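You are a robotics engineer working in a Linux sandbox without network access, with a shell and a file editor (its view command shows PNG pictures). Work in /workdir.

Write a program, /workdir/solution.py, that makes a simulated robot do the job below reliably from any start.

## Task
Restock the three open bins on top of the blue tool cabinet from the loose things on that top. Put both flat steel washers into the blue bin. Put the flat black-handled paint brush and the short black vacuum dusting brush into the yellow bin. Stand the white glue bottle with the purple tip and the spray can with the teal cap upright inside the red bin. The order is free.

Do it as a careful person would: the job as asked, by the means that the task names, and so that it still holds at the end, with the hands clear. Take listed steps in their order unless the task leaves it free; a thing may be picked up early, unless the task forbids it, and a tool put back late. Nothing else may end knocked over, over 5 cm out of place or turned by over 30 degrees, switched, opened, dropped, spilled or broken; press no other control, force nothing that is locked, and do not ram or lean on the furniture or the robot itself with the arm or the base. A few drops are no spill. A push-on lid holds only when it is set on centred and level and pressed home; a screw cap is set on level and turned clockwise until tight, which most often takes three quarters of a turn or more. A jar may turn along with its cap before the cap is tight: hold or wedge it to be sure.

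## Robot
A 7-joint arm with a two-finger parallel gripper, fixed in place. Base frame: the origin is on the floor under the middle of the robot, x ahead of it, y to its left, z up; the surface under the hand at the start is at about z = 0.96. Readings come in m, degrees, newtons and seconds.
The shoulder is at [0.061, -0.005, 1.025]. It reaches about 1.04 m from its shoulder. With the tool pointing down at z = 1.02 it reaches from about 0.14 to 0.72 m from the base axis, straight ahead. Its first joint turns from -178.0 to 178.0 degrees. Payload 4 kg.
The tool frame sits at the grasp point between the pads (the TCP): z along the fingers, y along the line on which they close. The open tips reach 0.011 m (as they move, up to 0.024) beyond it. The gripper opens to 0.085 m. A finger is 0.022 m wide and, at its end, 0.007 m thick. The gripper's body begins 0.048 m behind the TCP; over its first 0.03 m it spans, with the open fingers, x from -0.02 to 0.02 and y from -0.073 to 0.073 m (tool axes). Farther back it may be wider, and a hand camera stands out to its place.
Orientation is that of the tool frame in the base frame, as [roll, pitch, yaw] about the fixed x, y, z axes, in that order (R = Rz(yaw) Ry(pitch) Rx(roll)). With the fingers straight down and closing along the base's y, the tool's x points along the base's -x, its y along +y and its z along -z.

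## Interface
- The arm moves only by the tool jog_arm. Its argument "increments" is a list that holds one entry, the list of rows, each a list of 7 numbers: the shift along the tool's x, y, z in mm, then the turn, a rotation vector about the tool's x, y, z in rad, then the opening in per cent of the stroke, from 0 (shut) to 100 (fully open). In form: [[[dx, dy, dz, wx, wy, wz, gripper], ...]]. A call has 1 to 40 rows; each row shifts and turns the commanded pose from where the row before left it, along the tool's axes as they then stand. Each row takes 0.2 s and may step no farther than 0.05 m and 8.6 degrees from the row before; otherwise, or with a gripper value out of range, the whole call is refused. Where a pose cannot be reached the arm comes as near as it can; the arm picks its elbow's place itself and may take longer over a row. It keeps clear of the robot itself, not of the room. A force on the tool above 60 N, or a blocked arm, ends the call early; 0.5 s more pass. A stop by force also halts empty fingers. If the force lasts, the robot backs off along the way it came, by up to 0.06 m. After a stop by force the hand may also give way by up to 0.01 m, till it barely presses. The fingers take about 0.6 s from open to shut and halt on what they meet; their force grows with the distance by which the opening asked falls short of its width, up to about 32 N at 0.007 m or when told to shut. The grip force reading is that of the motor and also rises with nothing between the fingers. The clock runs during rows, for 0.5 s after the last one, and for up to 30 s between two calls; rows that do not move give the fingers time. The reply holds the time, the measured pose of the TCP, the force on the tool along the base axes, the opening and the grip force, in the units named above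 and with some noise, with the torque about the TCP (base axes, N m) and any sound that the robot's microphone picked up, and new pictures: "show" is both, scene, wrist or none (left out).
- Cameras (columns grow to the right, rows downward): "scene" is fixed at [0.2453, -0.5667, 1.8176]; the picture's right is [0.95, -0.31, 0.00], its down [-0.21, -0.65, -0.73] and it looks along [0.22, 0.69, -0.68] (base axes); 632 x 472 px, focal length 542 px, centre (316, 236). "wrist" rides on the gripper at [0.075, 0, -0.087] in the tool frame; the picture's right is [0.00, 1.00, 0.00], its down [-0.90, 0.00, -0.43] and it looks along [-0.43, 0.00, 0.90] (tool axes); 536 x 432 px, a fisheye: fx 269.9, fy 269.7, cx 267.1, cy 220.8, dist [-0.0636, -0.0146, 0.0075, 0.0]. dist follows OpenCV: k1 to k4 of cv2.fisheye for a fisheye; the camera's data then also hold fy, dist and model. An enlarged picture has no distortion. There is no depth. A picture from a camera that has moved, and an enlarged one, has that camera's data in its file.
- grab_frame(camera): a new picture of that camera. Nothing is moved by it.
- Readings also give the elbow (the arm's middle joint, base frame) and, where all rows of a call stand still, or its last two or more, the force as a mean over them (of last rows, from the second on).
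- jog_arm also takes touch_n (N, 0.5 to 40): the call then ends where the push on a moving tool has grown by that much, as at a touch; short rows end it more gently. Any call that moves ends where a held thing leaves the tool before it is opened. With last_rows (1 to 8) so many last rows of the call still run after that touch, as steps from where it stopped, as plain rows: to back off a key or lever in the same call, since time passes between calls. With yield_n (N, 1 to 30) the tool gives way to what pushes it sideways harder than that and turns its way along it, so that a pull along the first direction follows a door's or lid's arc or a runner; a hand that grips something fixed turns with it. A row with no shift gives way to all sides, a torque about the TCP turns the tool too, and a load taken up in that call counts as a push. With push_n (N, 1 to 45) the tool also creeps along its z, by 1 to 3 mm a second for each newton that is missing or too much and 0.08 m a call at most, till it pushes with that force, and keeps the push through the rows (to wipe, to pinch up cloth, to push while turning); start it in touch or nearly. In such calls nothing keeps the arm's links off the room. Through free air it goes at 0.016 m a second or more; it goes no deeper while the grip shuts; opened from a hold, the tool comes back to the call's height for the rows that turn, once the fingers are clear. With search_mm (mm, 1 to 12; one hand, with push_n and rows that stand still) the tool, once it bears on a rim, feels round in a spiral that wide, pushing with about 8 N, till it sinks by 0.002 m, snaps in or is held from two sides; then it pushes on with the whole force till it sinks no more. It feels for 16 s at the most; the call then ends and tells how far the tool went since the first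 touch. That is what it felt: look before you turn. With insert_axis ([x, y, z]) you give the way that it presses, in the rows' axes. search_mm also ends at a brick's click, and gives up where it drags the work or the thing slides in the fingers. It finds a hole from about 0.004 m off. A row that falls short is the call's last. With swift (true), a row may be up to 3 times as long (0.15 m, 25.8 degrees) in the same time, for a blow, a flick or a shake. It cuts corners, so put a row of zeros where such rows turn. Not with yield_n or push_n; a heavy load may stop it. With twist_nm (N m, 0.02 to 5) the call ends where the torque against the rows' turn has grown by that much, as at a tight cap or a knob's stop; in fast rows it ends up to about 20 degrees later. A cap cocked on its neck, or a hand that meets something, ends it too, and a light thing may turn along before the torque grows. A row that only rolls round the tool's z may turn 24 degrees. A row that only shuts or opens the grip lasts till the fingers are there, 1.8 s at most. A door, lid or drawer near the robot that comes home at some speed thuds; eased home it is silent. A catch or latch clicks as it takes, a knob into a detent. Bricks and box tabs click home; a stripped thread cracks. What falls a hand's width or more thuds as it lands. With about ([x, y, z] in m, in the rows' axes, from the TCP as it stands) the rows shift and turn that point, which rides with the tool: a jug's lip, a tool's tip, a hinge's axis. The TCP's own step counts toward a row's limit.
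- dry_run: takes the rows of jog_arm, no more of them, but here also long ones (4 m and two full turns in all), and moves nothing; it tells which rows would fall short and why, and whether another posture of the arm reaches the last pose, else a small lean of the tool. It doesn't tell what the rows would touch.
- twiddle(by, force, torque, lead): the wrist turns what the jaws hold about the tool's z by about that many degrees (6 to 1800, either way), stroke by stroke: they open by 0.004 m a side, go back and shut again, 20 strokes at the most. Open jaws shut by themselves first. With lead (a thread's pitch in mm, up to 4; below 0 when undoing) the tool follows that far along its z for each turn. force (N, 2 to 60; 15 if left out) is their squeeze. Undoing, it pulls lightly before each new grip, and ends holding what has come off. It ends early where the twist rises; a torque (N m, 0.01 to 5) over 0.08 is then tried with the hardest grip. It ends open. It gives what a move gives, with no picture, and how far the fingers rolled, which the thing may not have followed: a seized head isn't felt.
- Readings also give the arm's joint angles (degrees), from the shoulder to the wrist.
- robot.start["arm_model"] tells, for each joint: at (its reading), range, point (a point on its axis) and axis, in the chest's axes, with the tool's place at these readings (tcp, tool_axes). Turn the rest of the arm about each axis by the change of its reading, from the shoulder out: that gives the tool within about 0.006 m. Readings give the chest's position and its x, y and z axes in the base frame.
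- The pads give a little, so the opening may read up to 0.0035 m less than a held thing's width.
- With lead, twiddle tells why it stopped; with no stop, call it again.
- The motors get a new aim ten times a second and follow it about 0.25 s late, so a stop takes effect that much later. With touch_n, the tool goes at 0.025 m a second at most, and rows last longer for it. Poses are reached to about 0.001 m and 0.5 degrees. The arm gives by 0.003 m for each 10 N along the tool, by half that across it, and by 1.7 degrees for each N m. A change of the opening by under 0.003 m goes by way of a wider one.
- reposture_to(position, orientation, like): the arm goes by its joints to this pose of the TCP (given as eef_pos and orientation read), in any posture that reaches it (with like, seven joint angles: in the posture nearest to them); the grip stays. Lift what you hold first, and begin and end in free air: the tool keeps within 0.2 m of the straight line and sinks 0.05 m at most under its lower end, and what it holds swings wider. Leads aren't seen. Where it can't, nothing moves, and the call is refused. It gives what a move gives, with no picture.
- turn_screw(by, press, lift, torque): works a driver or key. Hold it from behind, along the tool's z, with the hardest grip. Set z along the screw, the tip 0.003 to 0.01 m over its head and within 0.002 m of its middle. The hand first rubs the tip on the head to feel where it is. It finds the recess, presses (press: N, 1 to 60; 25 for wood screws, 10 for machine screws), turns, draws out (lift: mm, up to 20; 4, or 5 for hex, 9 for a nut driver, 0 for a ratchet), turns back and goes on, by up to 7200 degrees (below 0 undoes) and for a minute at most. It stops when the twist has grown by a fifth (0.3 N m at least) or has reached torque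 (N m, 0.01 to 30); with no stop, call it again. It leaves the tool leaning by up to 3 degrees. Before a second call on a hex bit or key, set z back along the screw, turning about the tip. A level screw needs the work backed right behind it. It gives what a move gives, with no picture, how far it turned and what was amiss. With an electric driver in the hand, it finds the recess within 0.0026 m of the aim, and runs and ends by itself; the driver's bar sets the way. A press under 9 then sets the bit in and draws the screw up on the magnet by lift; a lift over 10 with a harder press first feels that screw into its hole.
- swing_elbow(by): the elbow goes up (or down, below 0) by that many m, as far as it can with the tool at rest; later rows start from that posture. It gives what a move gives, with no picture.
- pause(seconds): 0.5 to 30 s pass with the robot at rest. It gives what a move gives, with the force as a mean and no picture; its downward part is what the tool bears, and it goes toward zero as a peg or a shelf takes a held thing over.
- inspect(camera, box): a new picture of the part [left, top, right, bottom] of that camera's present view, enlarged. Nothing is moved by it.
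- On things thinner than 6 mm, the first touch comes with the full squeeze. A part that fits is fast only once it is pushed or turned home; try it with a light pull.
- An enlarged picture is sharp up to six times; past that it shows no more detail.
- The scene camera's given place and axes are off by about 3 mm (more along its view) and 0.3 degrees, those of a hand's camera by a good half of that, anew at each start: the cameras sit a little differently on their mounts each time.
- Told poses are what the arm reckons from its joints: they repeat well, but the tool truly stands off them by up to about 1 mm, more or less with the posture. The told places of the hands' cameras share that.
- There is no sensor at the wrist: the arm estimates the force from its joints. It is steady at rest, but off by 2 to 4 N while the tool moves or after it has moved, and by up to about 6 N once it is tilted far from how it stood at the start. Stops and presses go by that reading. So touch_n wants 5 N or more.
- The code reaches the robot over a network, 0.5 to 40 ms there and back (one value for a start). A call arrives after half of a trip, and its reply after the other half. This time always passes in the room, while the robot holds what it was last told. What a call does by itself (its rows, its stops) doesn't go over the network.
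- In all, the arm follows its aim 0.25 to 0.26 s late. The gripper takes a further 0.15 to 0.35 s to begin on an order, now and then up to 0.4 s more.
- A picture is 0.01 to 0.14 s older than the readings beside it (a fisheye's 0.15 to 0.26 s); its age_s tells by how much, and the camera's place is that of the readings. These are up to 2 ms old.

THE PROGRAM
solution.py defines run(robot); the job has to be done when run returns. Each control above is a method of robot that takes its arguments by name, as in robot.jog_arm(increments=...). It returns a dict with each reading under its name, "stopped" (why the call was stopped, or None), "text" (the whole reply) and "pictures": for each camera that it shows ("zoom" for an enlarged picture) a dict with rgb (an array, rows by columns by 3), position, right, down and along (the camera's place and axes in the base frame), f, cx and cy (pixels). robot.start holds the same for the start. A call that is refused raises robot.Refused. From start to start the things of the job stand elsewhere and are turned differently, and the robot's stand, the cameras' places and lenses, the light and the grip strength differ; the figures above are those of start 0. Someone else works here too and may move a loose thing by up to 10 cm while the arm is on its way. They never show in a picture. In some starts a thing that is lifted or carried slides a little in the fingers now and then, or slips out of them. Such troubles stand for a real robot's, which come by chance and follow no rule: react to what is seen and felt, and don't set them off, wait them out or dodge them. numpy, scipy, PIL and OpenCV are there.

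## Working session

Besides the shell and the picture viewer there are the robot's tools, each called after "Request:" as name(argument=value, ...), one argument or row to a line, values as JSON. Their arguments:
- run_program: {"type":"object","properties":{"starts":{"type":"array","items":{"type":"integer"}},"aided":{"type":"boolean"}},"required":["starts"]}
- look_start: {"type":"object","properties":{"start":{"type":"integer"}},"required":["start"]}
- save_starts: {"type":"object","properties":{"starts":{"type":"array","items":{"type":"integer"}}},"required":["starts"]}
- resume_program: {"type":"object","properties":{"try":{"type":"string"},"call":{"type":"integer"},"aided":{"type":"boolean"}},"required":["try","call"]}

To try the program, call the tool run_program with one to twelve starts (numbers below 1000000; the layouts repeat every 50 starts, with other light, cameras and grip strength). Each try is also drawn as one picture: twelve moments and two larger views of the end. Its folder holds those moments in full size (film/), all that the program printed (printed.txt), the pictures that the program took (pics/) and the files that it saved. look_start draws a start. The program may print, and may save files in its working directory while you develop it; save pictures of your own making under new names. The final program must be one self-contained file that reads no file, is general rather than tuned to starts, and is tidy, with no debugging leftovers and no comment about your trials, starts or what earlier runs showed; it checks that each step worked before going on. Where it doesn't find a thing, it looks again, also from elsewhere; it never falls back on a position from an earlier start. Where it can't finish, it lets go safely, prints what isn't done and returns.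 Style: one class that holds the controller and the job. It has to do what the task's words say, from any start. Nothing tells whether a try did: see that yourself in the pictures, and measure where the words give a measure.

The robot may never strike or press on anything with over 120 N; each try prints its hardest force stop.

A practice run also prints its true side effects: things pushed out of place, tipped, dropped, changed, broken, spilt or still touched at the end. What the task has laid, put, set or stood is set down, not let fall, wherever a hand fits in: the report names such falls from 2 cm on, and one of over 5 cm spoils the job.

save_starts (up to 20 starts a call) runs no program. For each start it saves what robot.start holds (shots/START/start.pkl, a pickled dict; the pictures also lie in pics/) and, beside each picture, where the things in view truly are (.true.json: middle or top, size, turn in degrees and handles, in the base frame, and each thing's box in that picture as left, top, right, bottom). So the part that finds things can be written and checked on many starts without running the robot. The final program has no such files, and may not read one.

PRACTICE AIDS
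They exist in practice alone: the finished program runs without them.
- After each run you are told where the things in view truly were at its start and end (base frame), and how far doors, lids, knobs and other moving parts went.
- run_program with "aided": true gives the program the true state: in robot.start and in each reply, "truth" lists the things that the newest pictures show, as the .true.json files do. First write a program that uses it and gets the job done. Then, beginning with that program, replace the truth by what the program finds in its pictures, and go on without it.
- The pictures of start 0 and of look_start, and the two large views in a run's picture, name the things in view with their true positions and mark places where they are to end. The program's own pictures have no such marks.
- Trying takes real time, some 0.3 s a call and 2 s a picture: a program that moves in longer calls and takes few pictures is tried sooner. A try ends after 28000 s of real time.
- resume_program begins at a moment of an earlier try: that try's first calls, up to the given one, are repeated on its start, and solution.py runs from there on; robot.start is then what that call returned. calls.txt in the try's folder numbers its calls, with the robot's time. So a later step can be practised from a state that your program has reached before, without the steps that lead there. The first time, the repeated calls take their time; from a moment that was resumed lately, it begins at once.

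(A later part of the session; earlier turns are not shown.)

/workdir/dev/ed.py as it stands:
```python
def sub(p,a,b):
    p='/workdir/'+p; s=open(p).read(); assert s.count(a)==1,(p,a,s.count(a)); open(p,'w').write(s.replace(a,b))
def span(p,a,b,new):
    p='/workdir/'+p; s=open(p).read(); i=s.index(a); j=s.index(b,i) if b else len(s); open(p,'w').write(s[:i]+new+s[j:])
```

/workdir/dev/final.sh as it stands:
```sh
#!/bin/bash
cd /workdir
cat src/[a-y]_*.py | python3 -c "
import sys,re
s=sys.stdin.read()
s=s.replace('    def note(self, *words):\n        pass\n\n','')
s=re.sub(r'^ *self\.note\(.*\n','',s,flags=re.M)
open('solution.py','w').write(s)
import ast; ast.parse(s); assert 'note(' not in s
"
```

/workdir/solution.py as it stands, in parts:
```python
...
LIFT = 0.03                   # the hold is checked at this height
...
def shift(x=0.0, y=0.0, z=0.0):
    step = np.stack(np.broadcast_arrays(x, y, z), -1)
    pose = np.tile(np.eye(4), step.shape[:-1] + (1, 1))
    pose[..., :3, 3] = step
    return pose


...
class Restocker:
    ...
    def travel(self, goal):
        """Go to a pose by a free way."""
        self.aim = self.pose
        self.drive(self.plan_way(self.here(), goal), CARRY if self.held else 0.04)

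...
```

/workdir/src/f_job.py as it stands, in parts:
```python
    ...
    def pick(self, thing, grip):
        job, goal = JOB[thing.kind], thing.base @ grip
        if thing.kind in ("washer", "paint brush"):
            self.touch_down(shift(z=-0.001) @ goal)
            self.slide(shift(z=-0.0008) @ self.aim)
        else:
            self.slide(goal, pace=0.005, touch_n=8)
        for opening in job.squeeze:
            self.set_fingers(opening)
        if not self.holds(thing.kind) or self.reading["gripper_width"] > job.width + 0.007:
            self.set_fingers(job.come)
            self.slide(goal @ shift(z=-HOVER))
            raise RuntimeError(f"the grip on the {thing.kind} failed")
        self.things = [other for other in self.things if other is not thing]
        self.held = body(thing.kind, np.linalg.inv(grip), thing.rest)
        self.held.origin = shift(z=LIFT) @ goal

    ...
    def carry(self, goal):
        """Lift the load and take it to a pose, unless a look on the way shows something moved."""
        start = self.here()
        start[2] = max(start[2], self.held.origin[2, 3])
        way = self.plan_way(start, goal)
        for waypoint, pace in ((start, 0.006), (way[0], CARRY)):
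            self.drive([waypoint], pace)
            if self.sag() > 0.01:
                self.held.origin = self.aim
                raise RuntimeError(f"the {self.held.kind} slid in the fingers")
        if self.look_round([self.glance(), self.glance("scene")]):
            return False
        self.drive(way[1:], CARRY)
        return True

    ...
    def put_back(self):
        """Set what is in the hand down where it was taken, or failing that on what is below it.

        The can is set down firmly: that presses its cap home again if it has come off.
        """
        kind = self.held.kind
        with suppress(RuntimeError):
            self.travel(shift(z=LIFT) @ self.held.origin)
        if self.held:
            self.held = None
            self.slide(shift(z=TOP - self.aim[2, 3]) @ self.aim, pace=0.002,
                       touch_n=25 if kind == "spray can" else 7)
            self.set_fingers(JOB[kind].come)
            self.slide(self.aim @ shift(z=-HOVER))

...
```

```bash
cd /workdir; cat src/d_plan.py src/e_move.py
```

```text
    # ---------------------------------------------------------------- planning

    def obstacles(self, without=None):
        """What the hand keeps well clear of, and the low things that it may come close to."""
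        things = [thing for thing in self.things + sum(self.contents.values(), [])
                  if thing is not without]
        high = [thing for thing in things if thing.kind in TALL] + list(self.bins.values())
        return (high + [self.cabinet] if self.cabinet else high,
                [thing for thing in things if thing.kind not in TALL])

    def strain(self, poses):
        """A penalty for tool poses near the end of the arm's reach or of a joint, elbow up."""
        upper, fore, hand = self.links
        x, z = poses[..., :3, 0], poses[..., :3, 2]
        wrist = poses[..., :3, 3] - hand * z - self.shoulder
        span, level = np.linalg.norm(wrist, axis=-1), np.linalg.norm(wrist[..., :2], axis=-1)
        rise = np.arctan2(wrist[..., 2], level) + np.arccos(
            np.clip((upper ** 2 + span ** 2 - fore ** 2) / (2 * upper * span), -1, 1))
        elbow = wrist * (upper * np.cos(rise) / level)[..., None]
        elbow[..., 2] = upper * np.sin(rise)
        forearm = wrist - elbow
        forearm /= np.linalg.norm(forearm, axis=-1, keepdims=True)
        bend = np.arccos(np.clip((forearm * z).sum(-1), -1, 1))
        hinge = np.cross(forearm, z)
        roll = np.arctan2((x * hinge).sum(-1), (x * np.cross(z, hinge)).sum(-1))
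        return (over(span, upper + fore - 0.022, 0.005) + over(-span, -0.33, 0.015)
                + over(bend, 1.9, 0.05) + over(-bend, -0.3, 0.08) + over(abs(roll), 2.45, 0.12)
                + over(-elbow[..., 2], -0.21, 0.02))

    @staticmethod
    def room(poses, opening, bodies, load=None):
        """The clearance of the hand, with a load (points in the tool frame), at each pose."""
        balls = hand_balls(opening)
        middles = apply(poses, balls[:, :3])
        above_mat = middles[..., 2] - TOP + FAR * (balls[:, 2] > -0.015)
        room = (np.minimum(distance(middles, bodies), above_mat) - balls[:, 3]).min(-1)
        if load is None:
            return room
        return np.minimum(room, distance(apply(poses, load), bodies).min(-1))

    @staticmethod
    def crowding(room, wanted):
        return over(-room, -wanted, wanted / 2) + over(-room, -wanted / 4, 0.001)

    @staticmethod
    def grips(kind, spin, pitch, roll, at):
        """Tool poses that grip a thing, in its ground frame. With a pitch the camera goes up."""
        width = JOB[kind].width
        if "brush" in kind:
            spin = np.pi * np.round(spin / np.pi)
        height, depth = {"spray can": (0.117, 0.011),
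                         "glue bottle": (0.1415, 0.013),
                         "dusting brush": (0.018, 0.012)}.get(kind, (0, 0))
        low_corner = 0 if depth else np.clip(0.05 * pitch, -0.0105, 0.0105)
        grips = (shift(at, 0, height) @ turn(z=spin) @ turn(y=-pitch) @ turn(x=roll) @ DOWN
                 @ shift(low_corner, 0, depth - tip_reach(width)))
        lowest = apply(grips, tip_corners(width))[..., 2].min(-1)
        return shift(z=np.maximum((0.003 if depth else 0) - lowest, 0)) @ grips

    def pick_cost(self, thing, grips):
        """The cost of coming down to each grip and of lifting the thing."""
        high, low = self.obstacles(without=thing)
        opening, poses = JOB[thing.kind].come, (thing.base @ grips)[:, None]
        way = poses @ shift(z=-HOVER * np.array([0, 0.4, 1]))
        lifted = shift(z=np.array([0.03, 0.15])) @ poses
        way = np.concatenate([way, lifted[:, :1]], 1)
        return (self.crowding(self.room(way, opening, high).min(1), 0.016)
                + 0.5 * self.crowding(self.room(poses[:, 0], opening, low) + 0.002, 0.008)
                + self.strain(way).max(1) + self.strain(lifted[:, 1]))

    def placings(self, thing, grips, choices):
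        """For grips and choices within PLACING: poses over the bin, poses in it, and their cost."""
        x, y, yaw, lean_x, lean_y, gap, gate_x, gate_y, gate_lean = choices.T
        job, is_tall = JOB[thing.kind], thing.kind in TALL
        target = self.bins[job.bin].base
        if is_tall:
            lean_x = lean_y = gap = gate_x = gate_y = gate_lean = 0 * x
        held = np.linalg.inv(grips)
        load = apply(held @ thing.rest, skin(thing.solids))
        spot = lean(lean_x, lean_y) @ turn(z=yaw - heading_of(grips)) @ grips
        spot[:, :3, 3] = apply(target, np.column_stack([x, y, 0 * x])) - 0.015 * spot[:, :3, 2]
        lowest = np.minimum(apply(spot, load)[..., 2].min(-1),
                            apply(spot, tip_corners(job.width))[..., 2].min(-1))
        spot = shift(z=TOP + BIN_FLOOR + gap - lowest) @ spot
        outward = target[:2, 3] / np.linalg.norm(target[:2, 3])
        gate = lean(*np.outer(outward, gate_lean)) @ spot
        gate[:, :3, 3] = spot[:, :3, 3] + np.column_stack([gate_x, gate_y, 0 * x + 0.145])
        way = np.concatenate([spot[:, None], between(shift(z=NEAR) @ spot, gate, 5)], 1)
        high, low = self.obstacles(without=thing)
        lies = spot @ held
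        cost = (self.crowding(self.room(way, job.go, high, load[:, None]).min(1), 0.012)
                + 0.3 * self.crowding(self.room(spot, job.go, low, load) + 0.004, 0.01)
                + self.strain(way).max(1)
                + over(lies[:, 2, 3], TOP + BIN_FLOOR, 0.012) + (1 - lies[:, 2, 2]) * 5
                + (gate_x ** 2 + gate_y ** 2) * 30 + gate_lean ** 2 + 0.1 * yaw ** 2)
        others = [other.base for other in self.things
                  if other is not thing and self.bin_of(other) == job.bin]
        depth = np.sign(target[:2, 0] @ outward) * (np.linalg.inv(target) @ lies)[:, 0, 3]
        if is_tall:     # the first of two goes to the far end, out of the way of the second
            cost += self.crowding(distance(apply(spot, load), high).min(-1), 0.024)
            cost += 0 if others else over(0.045, depth, 0.01)
        elif thing.kind == "washer":
            cost += over(0.06, aside(lies, others[0]), 0.02) if others else over(0.03, depth, 0.03)
        return gate, spot, cost

    def plan_grip(self, thing, pitches):
        """The grip, within a range of pitches, that best suits both a thing's place and its bin."""
        def cost(tries):
            grips = self.grips(thing.kind, *tries[:, :4].T)
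            pitch, roll, at = tries[:, 1:4].T
            return (self.pick_cost(thing, grips) + self.placings(thing, grips, tries[:, 4:])[2]
                    + 1.5 * pitch ** 2 + (roll / 0.5) ** 2 + (at / 0.05) ** 2)

        job = JOB[thing.kind]
        spin = -heading_of(thing.base)
        low = np.r_[spin - np.pi, pitches[0], -job.roll, job.span, PLACING[0]]
        high = np.r_[spin + np.pi, pitches[1], job.roll, 0, PLACING[1]]
        axis = heading_of(facing_out(self.bins[job.bin].base))
        seeds = [(spin, pitch, 0, job.span / 3, x, 0, axis, 0, 0, 0, 0, 0, 0.15)
                 for pitch in np.clip((0, 0.25, 0.5), *pitches) for x in (-0.045, 0, 0.045)]
        best, cost = self.minimise(cost, low, high, 1200, 22, 170, seeds)
        self.note("plan", thing.kind, best.round(3).tolist(), round(cost, 2))
        return self.grips(thing.kind, *best[:4]), best[4:], cost

    def raisings(self, thing, bases, choices):
        """For choices within RAISING: frames that tip a fallen thing up, grips, and their cost."""
        job, (pitch, swing, x, y) = JOB[thing.kind], choices.T[..., None]
        share = np.linspace(0, 1, 7)
        frames = (bases[..., None, :, :] @ shift(share * x - MIDDLE, share * y)
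                  @ turn(z=share * swing) @ turn(y=-share * np.pi / 2) @ shift(MIDDLE) @ thing.rest)
        grips = self.grips(thing.kind, np.pi * (pitch < 0), pitch, 0, 0)
        way = with_approaches(frames @ grips)
        high, low = self.obstacles(without=thing)
        room = distance(apply(frames, skin(thing.solids)), high + low).min(-1)
        foot = (np.linalg.inv(self.cabinet.base) @ frames[:, -1])[:, :2, 3]
        cost = (self.crowding(self.room(way, job.come, high).min(1), 0.012)
                + self.crowding(self.room(way[:, 0], job.width, high), 0.012)
                + over(np.minimum(room[:, 0], 0.01), room.min(1), 0.004)
                + over(0.05, room[:, -1], 0.03) + over(abs(foot) + 0.055, MAT, 0.003).sum(1)
                + self.strain(way).max(1)
                + (over(0.9, abs(pitch), 0.1) + swing ** 2 + 100 * (x ** 2 + y ** 2))[:, 0])
        return frames, grips[:, 0], cost

    def plan_drag(self, thing):
        """Where the fingers press on a lying thing, and the shift that draws it into the open."""
        def touches(tries):
            at, yaw, pitch, roll = tries[:, :4].T
            corner = shift(np.clip(0.1 * pitch, -0.011, 0.011), np.clip(0.05 * roll, -0.008, 0.008))
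            return (thing.base @ top @ shift(at) @ turn(z=yaw + spin)
                    @ turn(y=-pitch) @ turn(x=-roll) @ DOWN @ corner @ shift(z=-tip_reach(AJAR)))

        def taking(bases, choices):
            if is_fallen(thing):
                return self.raisings(thing, bases, choices)[2]
            yaw, at = choices.T
            poses = bases @ self.grips(thing.kind, spin + yaw, 0.3 * job.pitch[1], 0, at)
            return 3 * self.pick_cost(thing, np.linalg.inv(thing.base) @ poses) + 200 * at ** 2

        def cost(tries):
            at, yaw, pitch, roll, x, y = tries[:, :6].T
            moves = shift(*np.linspace([0 * x, 0 * y], [x, y], 14, axis=-1))
            way = with_approaches(moves @ touches(tries)[:, None])
            room = distance(apply(moves, outside), high + low).min(-1)
            return (self.crowding(self.room(way, AJAR, high).min(1) - 0.004, 0.01)
                    + self.strain(way).max(1)
                    + over(np.minimum(room[:, 0], 0.01), room.min(1), 0.004)
                    + over(-abs(pitch), -0.25, 0.25) + pitch ** 2 + 4 * roll ** 2 + 0.1 * yaw ** 2
                    + 30 * (x ** 2 + y ** 2) + 200 * at ** 2
                    + taking(moves[:, -1] @ thing.base, tries[:, 6:]))

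        job, spin = JOB[thing.kind], -heading_of(thing.base)
        if is_fallen(thing):
            top, choices = shift(-0.03, 0, 2 * TALL[thing.kind]), RAISING
        else:
            top, choices = shift(z=FLAT[thing.kind].top), [(-np.pi, job.span), (np.pi, 0)]
        high, low = self.obstacles(without=thing)
        outside = apply(thing.base @ thing.rest, skin(thing.solids))
        presses = [(job.span, -2.4, -0.9, -0.9, -0.2, -0.2),
                   (-job.span / 2, 2.4, 0.9, 0.9, 0.1, 0.2)]
        best, cost = self.minimise(cost, *np.hstack([presses, choices]), 1500, 22, 150)
        self.note("drag", thing.kind, best, cost)
        return touches(best[None])[0], shift(*best[4:6]), cost

    def clearance(self, poses):
        """The room round the hand at each pose, and how high its load is, which may droop."""
        (high, low), opening = self.obstacles(), max(self.opening, self.reading["gripper_width"])
        room = self.room(poses, opening, high)
        if not self.held:
            return room, 0 * room
        load = apply(poses @ self.held.base @ self.held.rest, skin(self.held.solids))
        load[..., 2] -= 0.15 * np.linalg.norm(load[..., :2] - poses[..., None, :2, 3], axis=-1)
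        height = load[..., 2].min(-1) - TOP
        near = np.minimum(distance(load, high), distance(load, low) + 0.012).min(-1)
        return np.min([room, near, height + 0.008], axis=0), height

    def way_costs(self, ways, count):
        """How badly ways with the same ends lack room or reach, and how long and high they are."""
        (poses, length), ends = stations(ways, count), to_pose(ways[0, [0, -1]])
        gone = np.linalg.norm(poses[..., None, :3, 3] - ends[:, :3, 3], axis=-1)
        wanted = (self.clearance(ends)[0] + 0.1 * np.maximum(gone - 0.04, 0)).min(-1)
        room, height = self.clearance(poses)
        trouble = (over(np.minimum(wanted, 0.025) - room, 0.001, 0.004)
                   + np.maximum(self.strain(poses) - (self.strain(ends) * (gone < 0.1)).max(-1), 0))
        risk = 50 * np.maximum(height - LOW, 0)
        if self.held:
            if self.held.kind in TALL:
                trouble += over(1 - (poses @ self.held.base)[..., 2, 2], 0.002, 0.02)
            for colour, box in self.bins.items():
                local = apply(np.linalg.inv(box.base), poses[..., :3, 3])
                above = (np.abs(local[..., :2]) - 0.015 < BIN_ROOM).all(-1) & (height > LOW)
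                risk += above * (4 if colour == JOB[self.held.kind].bin else 8)
        return trouble.max(1), length * (1 + risk.mean(1))

    def plan_way(self, start, goal):
        """Waypoints (place, lean and yaw) on which the hand gets from a start to a goal freely.

        A load stays low as far as the first of them, and then goes over a wall by a short hop.
        """
        def ways(tries):
            points = np.tile(ends[[0, 0, 0, 1, 1]], (len(tries), 1, 1))
            detour = tries.reshape(-1, 3, 4)
            points[:, 1:3] += detour[:, :1, 3:] * (ends[1] - ends[0]) * (1, 1, 0, 1, 1, 1)
            points[:, 1:3, :3] += detour[:, :1, :3]
            points[:, 2:4, :3] += detour[:, 1:, :3]
            points[:, 2:4, 3:5] += detour[:, 1:, 3:] * outward
            return points

        def cost(tries):
            return sum(self.way_costs(ways(tries), 36))

        def trouble(choice):
            return self.way_costs(ways(choice[None]), 120)[0][0]

        ends = np.array([start, to_vector(goal)])
        outward = ends[:, :2] / np.linalg.norm(ends[:, :2], axis=1, keepdims=True)
        bounds, runs = DETOURS.copy(), [(0, 0, 0, 0)]
        if self.held:
            runs += [(x, 0, 0, 1) for x in (-0.14, -0.19, -0.24)]
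        else:
            bounds[:, :4] = 0
        rises = np.maximum(np.r_[TOP, 1.07:1.34:0.03][:, None] - ends[:, 2], 0)
        seeds = np.array([(*run, 0, 0, first, leaning, 0, 0, second, leaning)
                          for run in runs for first, second in rises for leaning in (0, 0.2)])
        best = seeds[cost(seeds).argmin()]
        if self.held or trouble(best) > 0.05:
            best, _ = self.minimise(cost, *bounds, 300, 24, 80, seeds)
        self.note("way", best.round(3).tolist(), trouble(best).round(2), cost(best[None])[0].round(2))
        if trouble(best) > 6:
            raise RuntimeError("there is no free way for the hand")
        return ways(best[None])[0, 1:]

    # ---------------------------------------------------------------- moving

    def here(self):
        """The commanded place, lean and yaw, the yaw counted as the last joint is wound."""
        vector = to_vector(self.aim)
        wound = np.radians(self.reading["joint angles"][6]) + np.arctan2(vector[1], vector[0])
        vector[5] = wound + wrap(vector[5] - wound)
        return vector

    def holds(self, kind):
        """Whether the fingers squeeze something as wide as a thing of this kind."""
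        return (JOB[kind].least < self.reading["gripper_width"]
                and self.reading["finger_force"] > 1.5
                and "left the tool" not in (self.reading["stopped"] or ""))

    def jog(self, poses, **options):
        """Go through poses, one to a row; tell whether the tool has got to the last."""
        poses = np.array([self.aim, *poses])
        steps = np.linalg.inv(poses[:-1]) @ poses[1:]
        rows = np.column_stack([1000 * steps[:, :3, 3],
                                Rotation.from_matrix(steps[:, :3, :3]).as_rotvec(),
                                np.full(len(steps), 100 * self.opening / STROKE)])
        self.reading = self.robot.jog_arm(increments=[rows.tolist()], **options)
        arrived = not self.reading["stopped"] and apart(poses[-1], self.pose) < 0.008
        way = np.concatenate(between(poses[:-1], poses[1:], 12))
        self.aim = poses[-1] if arrived else way[apart(way, self.pose).argmin()]
        if not arrived and apart(self.aim, self.pose) > 0.003:
            self.aim = self.pose
        if self.held and not self.holds(self.held.kind):
            kind, self.held = self.held.kind, None
            raise RuntimeError(f"the {kind} slipped out of the fingers")
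        if self.held and "heard: pop" in self.reading["text"]:
            raise RuntimeError("a cap came off")
        return arrived

    def follow(self, waypoints, pace, **options):
        """Go through waypoints by steps of the pace; tell whether the last one was reached."""
        points = [self.here()]
        for waypoint in waypoints:
            way = waypoint - points[-1]
            swing = np.hypot(np.linalg.norm(way[3:5]), way[5]) / min(0.11, 4 * pace)
            count = int(np.ceil(max(np.linalg.norm(way[:3]) / pace, swing) - 0.01))
            points += [*np.linspace(points[-1], waypoint, count + 1)[1:]]
        poses = to_pose(np.array(points[1:] + points[-1:] * 2))
        return all(self.jog(poses[first:first + 40], **options)
                   for first in range(0, len(poses), 40))

    def slide(self, *poses, pace=0.015, **options):
        """Go along short straight lines that are known to be free."""
        waypoints = to_vector(np.array(poses))
        waypoints[:, 5] = self.here()[5] + wrap(waypoints[:, 5] - self.here()[5])
        return self.follow(waypoints, pace, **options)

    def drive(self, waypoints, pace):
        """Go along a planned way; where the arm falls short, go on with the elbow higher."""
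        for _ in range(3):
            if self.follow(waypoints, pace, **self.guard):
                return
            if self.reading["stopped"] or np.linalg.norm(self.reading["force"]) > 12:
                self.slide(shift(z=0.02) @ self.pose)
                break
            self.reading = self.robot.swing_elbow(by=0.3)
            self.aim = self.pose
            waypoints = self.plan_way(self.here(), to_pose(waypoints[-1]))
        raise RuntimeError("the arm did not get where it was sent")

    def travel(self, goal):
        """Go to a pose by a free way."""
        self.aim = self.pose
        self.drive(self.plan_way(self.here(), goal), CARRY if self.held else 0.04)

    def unwind(self, azimuth):
        """Bring the arm back into one plane before its elbow's drift winds a joint to its stop."""
        if abs(self.reading["joint angles"][2]) > 35:
            with suppress(self.robot.Refused):
                self.reading = self.robot.reposture_to(
                    position=self.reading["eef_pos"], orientation=self.reading["orientation"],
                    like=[-float(np.degrees(azimuth)), 15, 0, 60, 0, 80, 0])

    def touch_down(self, goal):
        """Sink to a pose, or a little below it, until the tool or its load bears on something."""
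        for _ in range(4):
            before = self.pose[2, 3]
            self.slide(shift(z=-0.005) @ goal, pace=0.0015, touch_n=6)
            if self.pose[2, 3] < goal[2, 3] + 0.001 or before - self.pose[2, 3] < 0.0015:
                return
            self.slide(shift(z=0.001) @ self.aim)

    def set_fingers(self, opening):
        if opening != self.opening:
            self.opening = opening
            self.jog([self.aim] * 3)
```

```bash
cd /workdir; python3 - <<'E'
import sys; sys.path.insert(0,'dev')
from ed import *
sub('src/f_job.py','self.travel(shift(z=LIFT) @ self.held.origin)','self.travel(self.held.retreat)')
sub('src/f_job.py','self.held.origin = shift(z=LIFT) @ goal','self.held.retreat = shift(z=LIFT) @ goal    # from here it can be set down again')
sub('src/f_job.py','self.held.origin[2, 3]','self.held.retreat[2, 3]')
sub('src/f_job.py','self.held.origin = self.aim','self.held.retreat = self.aim')
sub('src/f_job.py','"""Set what is in the hand down where it was taken, or failing that on what is below it.','"""Set what is in the hand down on the mat again, or failing that on what is below it.')
E
dev/final.sh; awk 'length>100' solution.py; grep -n -i -E "truth|pickle|open\(|note\(|debug|trial" solution.py; python3 -m pyflakes solution.py 2>&1 | head; wc -l solution.py; cp solution.py dev/final_v4.py; cp -r src dev/src_v4
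python3 - <<'E'
import ast,re
s=open('/workdir/solution.py').read()
t=ast.parse(s)
names=[n.name for n in ast.walk(t) if isinstance(n,ast.FunctionDef)]
names+=[x.id for n in t.body if isinstance(n,ast.Assign) for x in n.targets if isinstance(x,ast.Name)]
print([n for n in names if len(re.findall(r'\b'+n+r'\b',s))<2])
E
```

```text
python3.13: No module named pyflakes
1462 solution.py
['__init__']
```

Request:
run_program(
  starts=[2012,2013,2014,2015,2016,2017,2018,2019,2020,2021,2022,2023],
)

```text
start 2012: the program ran to its end; ended at 384 s after 230 calls; force stops 0; side effects: none; picture: runs/054_start2012/film.png
truly, at the start (base frame, m): washer middle [0.54, -0.038, 0.961], turned -173.0 degrees; parts bin middle [0.707, 0.08, 1.022], turned -90.0 degrees; washer middle [0.435, 0.167, 0.961], turned 160.0 degrees; black-handled paint brush middle [0.535, 0.145, 0.966], turned 174.0 degrees; parts bin middle [0.707, 0.3, 1.022], turned -90.0 degrees; black dusting brush attachment middle [0.508, 0.302, 0.979], turned -87.0 degrees; glue bottle middle [0.438, -0.061, 1.047], turned -87.0 degrees; parts bin top [0.707, -0.14, 0.964], turned -90.0 degrees; contact cleaner can middle [0.463, -0.205, 1.041], turned 87.0 degrees; lid middle [0.463, -0.205, 1.113], turned 87.0 degrees
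truly, at the end (base frame, m): washer middle [0.737, 0.05, 0.965], turned -161.0 degrees; parts bin middle [0.707, 0.08, 1.022], turned -90.0 degrees; washer middle [0.677, 0.075, 0.965], turned 109.0 degrees; black-handled paint brush middle [0.713, 0.297, 0.97], turned 91.0 degrees; parts bin middle [0.707, 0.3, 1.022], turned -90.0 degrees; black dusting brush attachment middle [0.67, 0.321, 0.988], turned -72.0 degrees; glue bottle middle [0.655, -0.126, 1.051], turned -78.0 degrees; contact cleaner can middle [0.756, -0.142, 1.045], turned 73.0 degrees; lid middle [0.756, -0.142, 1.117], turned 73.0 degrees; top tool cabinet drawer middle [0.508, 0.08, 0.841], slid to 0.0 (shut 0.0, open 0.375); parts bin middle [0.707, -0.14, 1.022], turned -90.0 degrees
truly, parts that move: top tool cabinet drawer slides from 0 (shut) to 375 (open) mm: 0 at the start, 0 to 0 on the way, 0 at the end; second tool cabinet drawer slides from 0 (shut) to 375 (open) mm: 0 at the start, 0 to 0 on the way, 0 at the end

start 2013: the program ran to its end; ended at 477 s after 274 calls; force stops 0; side effects: none; picture: runs/054_start2013/film.png
truly, at the start (base frame, m): washer middle [0.549, -0.114, 0.961], turned 112.0 degrees; parts bin middle [0.7, 0.007, 1.022], turned 87.0 degrees; washer middle [0.452, -0.097, 0.961], turned -120.0 degrees; black-handled paint brush middle [0.479, 0.002, 0.966], turned -49.0 degrees; parts bin middle [0.707, 0.2, 1.022], turned -90.0 degrees; black dusting brush attachment middle [0.508, 0.202, 0.979], turned -87.0 degrees; glue bottle middle [0.493, -0.158, 1.047], turned 69.0 degrees; parts bin top [0.663, -0.224, 0.964], turned 95.0 degrees; contact cleaner can middle [0.431, -0.295, 1.041], turned -49.0 degrees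; lid middle [0.431, -0.295, 1.113], turned -49.0 degrees; parts bin middle [0.663, -0.224, 1.022], turned 95.0 degrees
truly, at the end (base frame, m): washer middle [0.737, -0.006, 0.965], turned 179.0 degrees; parts bin middle [0.7, 0.007, 1.022], turned 87.0 degrees; washer middle [0.668, 0.01, 0.965], turned -87.0 degrees; black-handled paint brush middle [0.686, 0.209, 0.97], turned -68.0 degrees; parts bin middle [0.707, 0.2, 1.022], turned -90.0 degrees; black dusting brush attachment middle [0.729, 0.212, 0.99], turned -108.0 degrees; glue bottle middle [0.61, -0.214, 1.051], turned 83.0 degrees; parts bin top [0.663, -0.224, 0.964], turned 95.0 degrees; contact cleaner can middle [0.706, -0.22, 1.045], turned -69.0 degrees; lid middle [0.706, -0.22, 1.117], turned -69.0 degrees; parts bin middle [0.663, -0.224, 1.022], turned 95.0 degrees; top tool cabinet drawer middle [0.508, -0.02, 0.841], slid to 0.0 (shut 0.0, open 0.375)
truly, parts that move: top tool cabinet drawer slides from 0 (shut) to 375 (open) mm: 0 at the start, 0 to 0 on the way, 0 at the end; second tool cabinet drawer slides from 0 (shut) to 375 (open) mm: 0 at the start, 0 to 0 on the way, 0 at the end

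start 2014: the program ran to its end; ended at 580 s after 345 calls; force stops 0; side effects: none; picture: runs/054_start2014/film.png
truly, at the start (base frame, m): washer middle [0.405, 0.1, 0.961], turned -92.0 degrees; parts bin middle [0.657, 0.03, 1.022], turned -90.0 degrees; washer middle [0.42, 0.045, 0.961], turned 92.0 degrees; black-handled paint brush middle [0.498, 0.042, 0.966], turned -178.0 degrees; parts bin middle [0.657, 0.25, 1.022], turned -90.0 degrees; black dusting brush attachment middle [0.458, 0.252, 0.979], turned -87.0 degrees; glue bottle middle [0.484, -0.115, 1.047], turned -12.0 degrees; contact cleaner can middle [0.447, -0.251, 1.041], turned -13.0 degrees; toothbrush middle [0.655, 0.208, 0.972], turned 0.0 degrees
truly, at the end (base frame, m): washer middle [0.636, 0.045, 0.965], turned -67.0 degrees; parts bin middle [0.661, 0.029, 1.022], turned -90.0 degrees; washer middle [0.69, -0.003, 0.965], turned 10.0 degrees; black-handled paint brush middle [0.652, 0.249, 0.97], turned 90.0 degrees; parts bin middle [0.657, 0.25, 1.022], turned -90.0 degrees; black dusting brush attachment middle [0.685, 0.269, 0.987], turned -65.0 degrees; glue bottle middle [0.606, -0.175, 1.051], turned -20.0 degrees; contact cleaner can middle [0.705, -0.187, 1.045], turned -11.0 degrees; lid middle [0.705, -0.187, 1.117], turned -11.0 degrees; top tool cabinet drawer middle [0.458, 0.03, 0.841], slid to 0.0 (shut 0.0, open 0.375); parts bin middle [0.658, -0.19, 1.022], turned -90.0 degrees
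truly, parts that move: top tool cabinet drawer slides from 0 (shut) to 375 (open) mm: 0 at the start, 0 to 0 on the way, 0 at the end; second tool cabinet drawer slides from 0 (shut) to 375 (open) mm: 0 at the start, 0 to 0 on the way, 0 at the end; third tool cabinet drawer slides from 0 (shut) to 375 (open) mm: 0 at the start, 0 to 0 on the way, 0 at the end
Looking again: the glue bottle slipped out of the fingers.
Looking again: the washer slipped out of the fingers.
Looking again: the arm did not get where it was sent.

start 2015: the program ran to its end; ended at 415 s after 237 calls; force stops 0; side effects: none; picture: runs/054_start2015/film.png
truly, at the start (base frame, m): washer middle [0.474, 0.038, 0.961], turned -22.0 degrees; parts bin middle [0.741, 0.029, 1.022], turned 4.0 degrees; washer middle [0.621, -0.083, 0.961], turned 14.0 degrees; black-handled paint brush middle [0.592, 0.036, 0.966], turned -180.0 degrees; parts bin middle [0.757, 0.25, 1.022], turned -90.0 degrees; black dusting brush attachment middle [0.558, 0.252, 0.979], turned -87.0 degrees; glue bottle middle [0.57, -0.126, 1.047], turned 174.0 degrees; contact cleaner can middle [0.568, -0.215, 1.041], turned -122.0 degrees; lid middle [0.568, -0.215, 1.113], turned -122.0 degrees
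truly, at the end (base frame, m): washer middle [0.753, 0.055, 0.965], turned 30.0 degrees; parts bin middle [0.741, 0.029, 1.022], turned 4.0 degrees; washer middle [0.756, -0.003, 0.965], turned -152.0 degrees; black-handled paint brush middle [0.75, 0.249, 0.97], turned -91.0 degrees; parts bin middle [0.757, 0.25, 1.022], turned -90.0 degrees; black dusting brush attachment middle [0.777, 0.276, 0.989], turned -72.0 degrees; glue bottle middle [0.707, -0.176, 1.051], turned -155.0 degrees; contact cleaner can middle [0.803, -0.193, 1.045], turned -161.0 degrees; lid middle [0.803, -0.193, 1.117], turned -161.0 degrees; toothbrush middle [0.755, 0.208, 0.972], turned 0.0 degrees; top tool cabinet drawer middle [0.558, 0.03, 0.841], slid to 0.0 (shut 0.0, open 0.375); parts bin middle [0.757, -0.19, 1.022], turned -90.0 degrees
truly, parts that move: top tool cabinet drawer slides from 0 (shut) to 375 (open) mm: 0 at the start, 0 to 0 on the way, 0 at the end; second tool cabinet drawer slides from 0 (shut) to 375 (open) mm: 0 at the start, 0 to 0 on the way, 0 at the end; third tool cabinet drawer slides from 0 (shut) to 375 (open) mm: 0 at the start, 0 to 0 on the way, 0 at the end

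start 2016: the program ran to its end; ended at 543 s after 350 calls; force stops 0; side effects: none; picture: runs/054_start2016/film.png
truly, at the start (base frame, m): washer middle [0.39, 0.111, 0.961], turned -123.0 degrees; parts bin middle [0.657, 0.08, 1.022], turned -90.0 degrees; washer middle [0.383, 0.238, 0.961], turned -70.0 degrees; black-handled paint brush middle [0.471, 0.169, 0.966], turned 173.0 degrees; parts bin middle [0.657, 0.3, 1.022], turned -90.0 degrees; black dusting brush attachment middle [0.458, 0.302, 0.979], turned -87.0 degrees; glue bottle middle [0.425, -0.034, 1.047], turned 12.0 degrees; parts bin top [0.627, -0.138, 0.964], turned 84.0 degrees; contact cleaner can middle [0.396, -0.194, 1.041], turned -21.0 degrees; lid middle [0.396, -0.194, 1.113], turned -21.0 degrees; parts bin middle [0.627, -0.138, 1.022], turned 84.0 degrees
truly, at the end (base frame, m): washer middle [0.627, 0.048, 0.965], turned -175.0 degrees; parts bin middle [0.657, 0.08, 1.022], turned -90.0 degrees; washer middle [0.681, 0.082, 0.965], turned -8.0 degrees; black-handled paint brush middle [0.654, 0.323, 0.97], turned -89.0 degrees; parts bin middle [0.657, 0.3, 1.022], turned -90.0 degrees; black dusting brush attachment middle [0.656, 0.313, 0.994], turned -55.0 degrees; glue bottle middle [0.578, -0.118, 1.051], turned -50.0 degrees; contact cleaner can middle [0.674, -0.139, 1.045], turned -28.0 degrees; lid middle [0.674, -0.139, 1.117], turned -28.0 degrees; parts bin middle [0.629, -0.139, 1.022], turned 84.0 degrees; top tool cabinet drawer middle [0.458, 0.08, 0.841], slid to 0.0 (shut 0.0, open 0.375); toothbrush middle [0.655, 0.258, 0.972], turned 0.0 degrees
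truly, parts that move: top tool cabinet drawer slides from 0 (shut) to 375 (open) mm: 0 at the start, 0 to 0 on the way, 0 at the end; second tool cabinet drawer slides from 0 (shut) to 375 (open) mm: 0 at the start, 0 to 0 on the way, 0 at the end; third tool cabinet drawer slides from 0 (shut) to 375 (open) mm: 0 at the start, 0 to 0 on the way, 0 at the end
Looking again: the spray can slid in the fingers.
Looking again: the glue bottle slipped out of the fingers.
Looking again: the washer slipped out of the fingers.

start 2017: the program ran to its end; ended at 475 s after 304 calls; force stops 0; side effects: none; picture: runs/054_start2017/film.png
truly, at the start (base frame, m): washer middle [0.446, -0.037, 0.961], turned -160.0 degrees; parts bin middle [0.707, 0.08, 1.022], turned -90.0 degrees; washer middle [0.432, -0.097, 0.961], turned -124.0 degrees; black-handled paint brush middle [0.422, 0.171, 0.966], turned -174.0 degrees; parts bin middle [0.707, 0.3, 1.022], turned -90.0 degrees; black dusting brush attachment middle [0.508, 0.302, 0.979], turned -87.0 degrees; glue bottle middle [0.541, 0.091, 1.047], turned 77.0 degrees; contact cleaner can middle [0.437, -0.208, 1.041], turned 59.0 degrees; lid middle [0.437, -0.208, 1.113], turned 59.0 degrees; parts bin middle [0.672, -0.123, 1.022], turned 105.0 degrees
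truly, at the end (base frame, m): washer middle [0.737, 0.113, 0.965], turned 141.0 degrees; parts bin middle [0.707, 0.08, 1.022], turned -90.0 degrees; washer middle [0.657, 0.082, 0.965], turned -69.0 degrees; black-handled paint brush middle [0.694, 0.302, 0.97], turned -90.0 degrees; parts bin middle [0.707, 0.3, 1.022], turned -90.0 degrees; black dusting brush attachment middle [0.699, 0.321, 0.994], turned -58.0 degrees; glue bottle middle [0.62, -0.122, 1.051], turned 54.0 degrees; parts bin top [0.672, -0.123, 0.964], turned 105.0 degrees; contact cleaner can middle [0.724, -0.115, 1.045], turned 48.0 degrees; lid middle [0.724, -0.115, 1.117], turned 48.0 degrees; parts bin middle [0.672, -0.123, 1.022], turned 105.0 degrees; top tool cabinet drawer middle [0.508, 0.08, 0.841], slid to 0.0 (shut 0.0, open 0.375); toothbrush middle [0.705, 0.258, 0.972], turned 0.0 degrees
truly, parts that move: top tool cabinet drawer slides from 0 (shut) to 375 (open) mm: 0 at the start, 0 to 0 on the way, 0 at the end; second tool cabinet drawer slides from 0 (shut) to 375 (open) mm: 0 at the start, 0 to 0 on the way, 0 at the end; third tool cabinet drawer slides from 0 (shut) to 375 (open) mm: 0 at the start, 0 to 0 on the way, 0 at the end
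Looking again: the spray can slid in the fingers.
Looking again: the paint brush is not where it was.

start 2018: the program ran to its end; ended at 352 s after 208 calls; force stops 0; side effects: none; picture: runs/054_start2018/film.png
truly, at the start (base frame, m): washer middle [0.472, 0.126, 0.961], turned -127.0 degrees; parts bin middle [0.707, 0.03, 1.022], turned -90.0 degrees; washer middle [0.436, 0.088, 0.961], turned 128.0 degrees; black-handled paint brush middle [0.541, 0.091, 0.966], turned -175.0 degrees; parts bin middle [0.707, 0.25, 1.022], turned -90.0 degrees; black dusting brush attachment middle [0.508, 0.252, 0.979], turned -87.0 degrees; glue bottle middle [0.424, -0.021, 1.047], turned 111.0 degrees; parts bin top [0.665, -0.165, 0.964], turned 88.0 degrees; contact cleaner can middle [0.464, -0.259, 1.041], turned 56.0 degrees; lid middle [0.464, -0.259, 1.113], turned 56.0 degrees
truly, at the end (base frame, m): washer middle [0.683, 0.031, 0.965], turned -93.0 degrees; parts bin middle [0.707, 0.03, 1.022], turned -90.0 degrees; washer middle [0.735, 0.059, 0.965], turned 172.0 degrees; black-handled paint brush middle [0.698, 0.246, 0.97], turned -90.0 degrees; parts bin middle [0.707, 0.25, 1.022], turned -90.0 degrees; black dusting brush attachment middle [0.674, 0.275, 0.987], turned -110.0 degrees; glue bottle middle [0.614, -0.149, 1.051], turned 99.0 degrees; parts bin top [0.665, -0.165, 0.964], turned 88.0 degrees; contact cleaner can middle [0.711, -0.167, 1.045], turned 67.0 degrees; lid middle [0.711, -0.167, 1.117], turned 67.0 degrees; parts bin middle [0.665, -0.165, 1.022], turned 88.0 degrees; top tool cabinet drawer middle [0.508, 0.03, 0.841], slid to 0.0 (shut 0.0, open 0.375)
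truly, parts that move: top tool cabinet drawer slides from 0 (shut) to 375 (open) mm: 0 at the start, 0 to 0 on the way, 0 at the end; second tool cabinet drawer slides from 0 (shut) to 375 (open) mm: 0 at the start, 0 to 0 on the way, 0 at the end; third tool cabinet drawer slides from 0 (shut) to 375 (open) mm: 0 at the start, 0 to 0 on the way, 0 at the end

start 2019: the program ran to its end; ended at 379 s after 225 calls; force stops 0; side effects: none; picture: runs/054_start2019/film.png
truly, at the start (base frame, m): washer middle [0.562, -0.036, 0.961], turned -125.0 degrees; parts bin middle [0.657, 0.08, 1.022], turned -90.0 degrees; washer middle [0.452, 0.148, 0.961], turned -131.0 degrees; black-handled paint brush middle [0.531, 0.2, 0.966], turned -90.0 degrees; parts bin middle [0.657, 0.3, 1.022], turned -90.0 degrees; black dusting brush attachment middle [0.458, 0.302, 0.979], turned -87.0 degrees; glue bottle middle [0.459, -0.053, 1.047], turned -125.0 degrees; contact cleaner can middle [0.481, -0.164, 1.041], turned -153.0 degrees; lid middle [0.481, -0.164, 1.113], turned -153.0 degrees
truly, at the end (base frame, m): washer middle [0.686, 0.079, 0.965], turned -141.0 degrees; parts bin middle [0.657, 0.08, 1.022], turned -90.0 degrees; washer middle [0.626, 0.091, 0.965], turned -127.0 degrees; black-handled paint brush middle [0.656, 0.3, 0.97], turned -90.0 degrees; parts bin middle [0.657, 0.3, 1.022], turned -90.0 degrees; black dusting brush attachment middle [0.63, 0.323, 0.987], turned -80.0 degrees; glue bottle middle [0.606, -0.123, 1.051], turned -180.0 degrees; contact cleaner can middle [0.704, -0.141, 1.045], turned -165.0 degrees; lid middle [0.704, -0.141, 1.117], turned -165.0 degrees; top tool cabinet drawer middle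 [0.458, 0.08, 0.841], slid to 0.0 (shut 0.0, open 0.375); toothbrush middle [0.655, 0.258, 0.972], turned 0.0 degrees; parts bin middle [0.657, -0.14, 1.022], turned -90.0 degrees
truly, parts that move: top tool cabinet drawer slides from 0 (shut) to 375 (open) mm: 0 at the start, 0 to 0 on the way, 0 at the end; second tool cabinet drawer slides from 0 (shut) to 375 (open) mm: 0 at the start, 0 to 0 on the way, 0 at the end; third tool cabinet drawer slides from 0 (shut) to 375 (open) mm: 0 at the start, 0 to 0 on the way, 0 at the end

start 2020: the program ran to its end; ended at 345 s after 208 calls; force stops 0; side effects: none; picture: runs/054_start2020/film.png
truly, at the start (base frame, m): washer middle [0.545, 0.012, 0.961], turned -40.0 degrees; parts bin middle [0.707, 0.03, 1.022], turned -90.0 degrees; washer middle [0.424, -0.087, 0.961], turned 84.0 degrees; black-handled paint brush middle [0.581, 0.15, 0.966], turned -90.0 degrees; parts bin middle [0.707, 0.25, 1.022], turned -90.0 degrees; black dusting brush attachment middle [0.508, 0.252, 0.979], turned -87.0 degrees; glue bottle middle [0.436, 0.086, 1.047], turned -115.0 degrees; parts bin top [0.698, -0.158, 0.964], turned 80.0 degrees; contact cleaner can middle [0.486, -0.047, 1.041], turned 170.0 degrees; lid middle [0.486, -0.047, 1.113], turned 170.0 degrees
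truly, at the end (base frame, m): washer middle [0.738, 0.017, 0.965], turned -84.0 degrees; parts bin middle [0.707, 0.03, 1.022], turned -90.0 degrees; washer middle [0.677, 0.034, 0.965], turned 118.0 degrees; black-handled paint brush middle [0.709, 0.246, 0.97], turned -92.0 degrees; parts bin middle [0.707, 0.25, 1.022], turned -90.0 degrees; black dusting brush attachment middle [0.677, 0.28, 0.987], turned -93.0 degrees; glue bottle middle [0.65, -0.133, 1.051], turned -114.0 degrees; parts bin top [0.698, -0.158, 0.964], turned 80.0 degrees; contact cleaner can middle [0.747, -0.161, 1.045], turned 132.0 degrees; lid middle [0.747, -0.161, 1.117], turned 132.0 degrees; parts bin middle [0.698, -0.158, 1.022], turned 80.0 degrees; top tool cabinet drawer middle [0.508, 0.03, 0.841], slid to 0.0 (shut 0.0, open 0.375)
truly, parts that move: top tool cabinet drawer slides from 0 (shut) to 375 (open) mm: 0 at the start, 0 to 0 on the way, 0 at the end

start 2021: the program ran to its end; ended at 444 s after 270 calls; force stops 0; side effects: none; picture: runs/054_start2021/film.png
truly, at the start (base frame, m): washer middle [0.491, 0.168, 0.961], turned 52.0 degrees; parts bin middle [0.644, 0.007, 1.022], turned -95.0 degrees; washer middle [0.548, -0.165, 0.961], turned 53.0 degrees; black-handled paint brush middle [0.685, 0.129, 0.966], turned -89.0 degrees; parts bin middle [0.707, 0.25, 1.022], turned -90.0 degrees; black dusting brush attachment middle [0.508, 0.252, 0.979], turned -87.0 degrees; glue bottle middle [0.438, 0.052, 1.047], turned 83.0 degrees; contact cleaner can middle [0.488, -0.239, 1.041], turned -179.0 degrees
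truly, at the end (base frame, m): washer middle [0.676, 0.014, 0.965], turned 43.0 degrees; parts bin middle [0.644, 0.007, 1.022], turned -95.0 degrees; washer middle [0.595, 0.018, 0.965], turned -20.0 degrees; black-handled paint brush middle [0.696, 0.251, 0.97], turned -90.0 degrees; parts bin middle [0.707, 0.25, 1.022], turned -90.0 degrees; black dusting brush attachment middle [0.69, 0.269, 0.995], turned -48.0 degrees; glue bottle middle [0.656, -0.173, 1.051], turned 51.0 degrees; contact cleaner can middle [0.753, -0.188, 1.045], turned 137.0 degrees; lid middle [0.753, -0.188, 1.117], turned 137.0 degrees; toothbrush middle [0.705, 0.208, 0.972], turned 0.0 degrees; top tool cabinet drawer middle [0.508, 0.03, 0.841], slid to 0.0 (shut 0.0, open 0.375); parts bin middle [0.707, -0.19, 1.022], turned -90.0 degrees
truly, parts that move: top tool cabinet drawer slides from 0 (shut) to 375 (open) mm: 0 at the start, 0 to 0 on the way, 0 at the end
Looking again: the washer slipped out of the fingers.

start 2022: the program ran to its end; ended at 371 s after 216 calls; force stops 0; side effects: none; picture: runs/054_start2022/film.png
truly, at the start (base frame, m): washer middle [0.519, 0.004, 0.961], turned 153.0 degrees; parts bin middle [0.656, 0.012, 1.022], turned -92.0 degrees; washer middle [0.436, 0.103, 0.961], turned -167.0 degrees; black-handled paint brush middle [0.581, 0.15, 0.966], turned -90.0 degrees; parts bin middle [0.707, 0.25, 1.022], turned -90.0 degrees; black dusting brush attachment middle [0.508, 0.252, 0.979], turned -87.0 degrees; glue bottle middle [0.43, 0.009, 1.047], turned -36.0 degrees; parts bin top [0.645, -0.182, 0.964], turned 75.0 degrees; contact cleaner can middle [0.43, -0.095, 1.041], turned 116.0 degrees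; lid middle [0.43, -0.095, 1.113], turned 116.0 degrees; parts bin middle [0.645, -0.182, 1.022], turned 75.0 degrees
truly, at the end (base frame, m): washer middle [0.69, 0.037, 0.965], turned 89.0 degrees; parts bin middle [0.656, 0.012, 1.022], turned -92.0 degrees; washer middle [0.643, -0.004, 0.965], turned -174.0 degrees; black-handled paint brush middle [0.696, 0.247, 0.97], turned -89.0 degrees; parts bin middle [0.708, 0.248, 1.022], turned -89.0 degrees; black dusting brush attachment middle [0.686, 0.267, 0.994], turned -50.0 degrees; glue bottle middle [0.601, -0.154, 1.051], turned -62.0 degrees; contact cleaner can middle [0.697, -0.19, 1.045], turned 94.0 degrees; lid middle [0.697, -0.19, 1.117], turned 94.0 degrees; parts bin middle [0.645, -0.182, 1.022], turned 75.0 degrees; top tool cabinet drawer middle [0.508, 0.03, 0.841], slid to 0.0 (shut 0.0, open 0.375); toothbrush middle [0.706, 0.206, 0.972], turned 1.0 degrees
truly, parts that move: top tool cabinet drawer slides from 0 (shut) to 375 (open) mm: 0 at the start, 0 to 0 on the way, 0 at the end; second tool cabinet drawer slides from 0 (shut) to 375 (open) mm: 0 at the start, 0 to 0 on the way, 0 at the end; third tool cabinet drawer slides from 0 (shut) to 375 (open) mm: 0 at the start, 0 to 0 on the way, 0 at the end

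start 2023: the program ran to its end; ended at 362 s after 209 calls; force stops 0; side effects: none; picture: runs/054_start2023/film.png
truly, at the start (base frame, m): washer middle [0.53, -0.002, 0.961], turned 111.0 degrees; parts bin middle [0.757, 0.08, 1.022], turned -90.0 degrees; washer middle [0.601, 0.064, 0.961], turned 49.0 degrees; black-handled paint brush middle [0.57, 0.173, 0.966], turned -158.0 degrees; parts bin middle [0.757, 0.3, 1.022], turned -90.0 degrees; black dusting brush attachment middle [0.558, 0.302, 0.979], turned -87.0 degrees; glue bottle middle [0.474, -0.082, 1.047], turned 76.0 degrees; contact cleaner can middle [0.576, -0.139, 1.041], turned 170.0 degrees; lid middle [0.576, -0.139, 1.113], turned 170.0 degrees
truly, at the end (base frame, m): washer middle [0.723, 0.106, 0.965], turned 52.0 degrees; parts bin middle [0.757, 0.08, 1.022], turned -90.0 degrees; washer middle [0.783, 0.064, 0.965], turned 8.0 degrees; black-handled paint brush middle [0.746, 0.294, 0.97], turned -87.0 degrees; parts bin middle [0.757, 0.3, 1.022], turned -90.0 degrees; black dusting brush attachment middle [0.719, 0.325, 0.983], turned -65.0 degrees; glue bottle middle [0.705, -0.16, 1.051], turned 33.0 degrees; contact cleaner can middle [0.804, -0.159, 1.045], turned 135.0 degrees; lid middle [0.804, -0.159, 1.117], turned 135.0 degrees; top tool cabinet drawer middle [0.558, 0.08, 0.841], slid to 0.0 (shut 0.0, open 0.375); parts bin middle [0.754, -0.166, 1.022], turned 97.0 degrees
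truly, parts that move: top tool cabinet drawer slides from 0 (shut) to 375 (open) mm: 0 at the start, 0 to 0 on the way, 0 at the end; second tool cabinet drawer slides from 0 (shut) to 375 (open) mm: 0 at the start, 0 to 0 on the way, 0 at the end; third tool cabinet drawer slides from 0 (shut) to 375 (open) mm: 0 at the start, 0 to 0 on the way, 0 at the end
```

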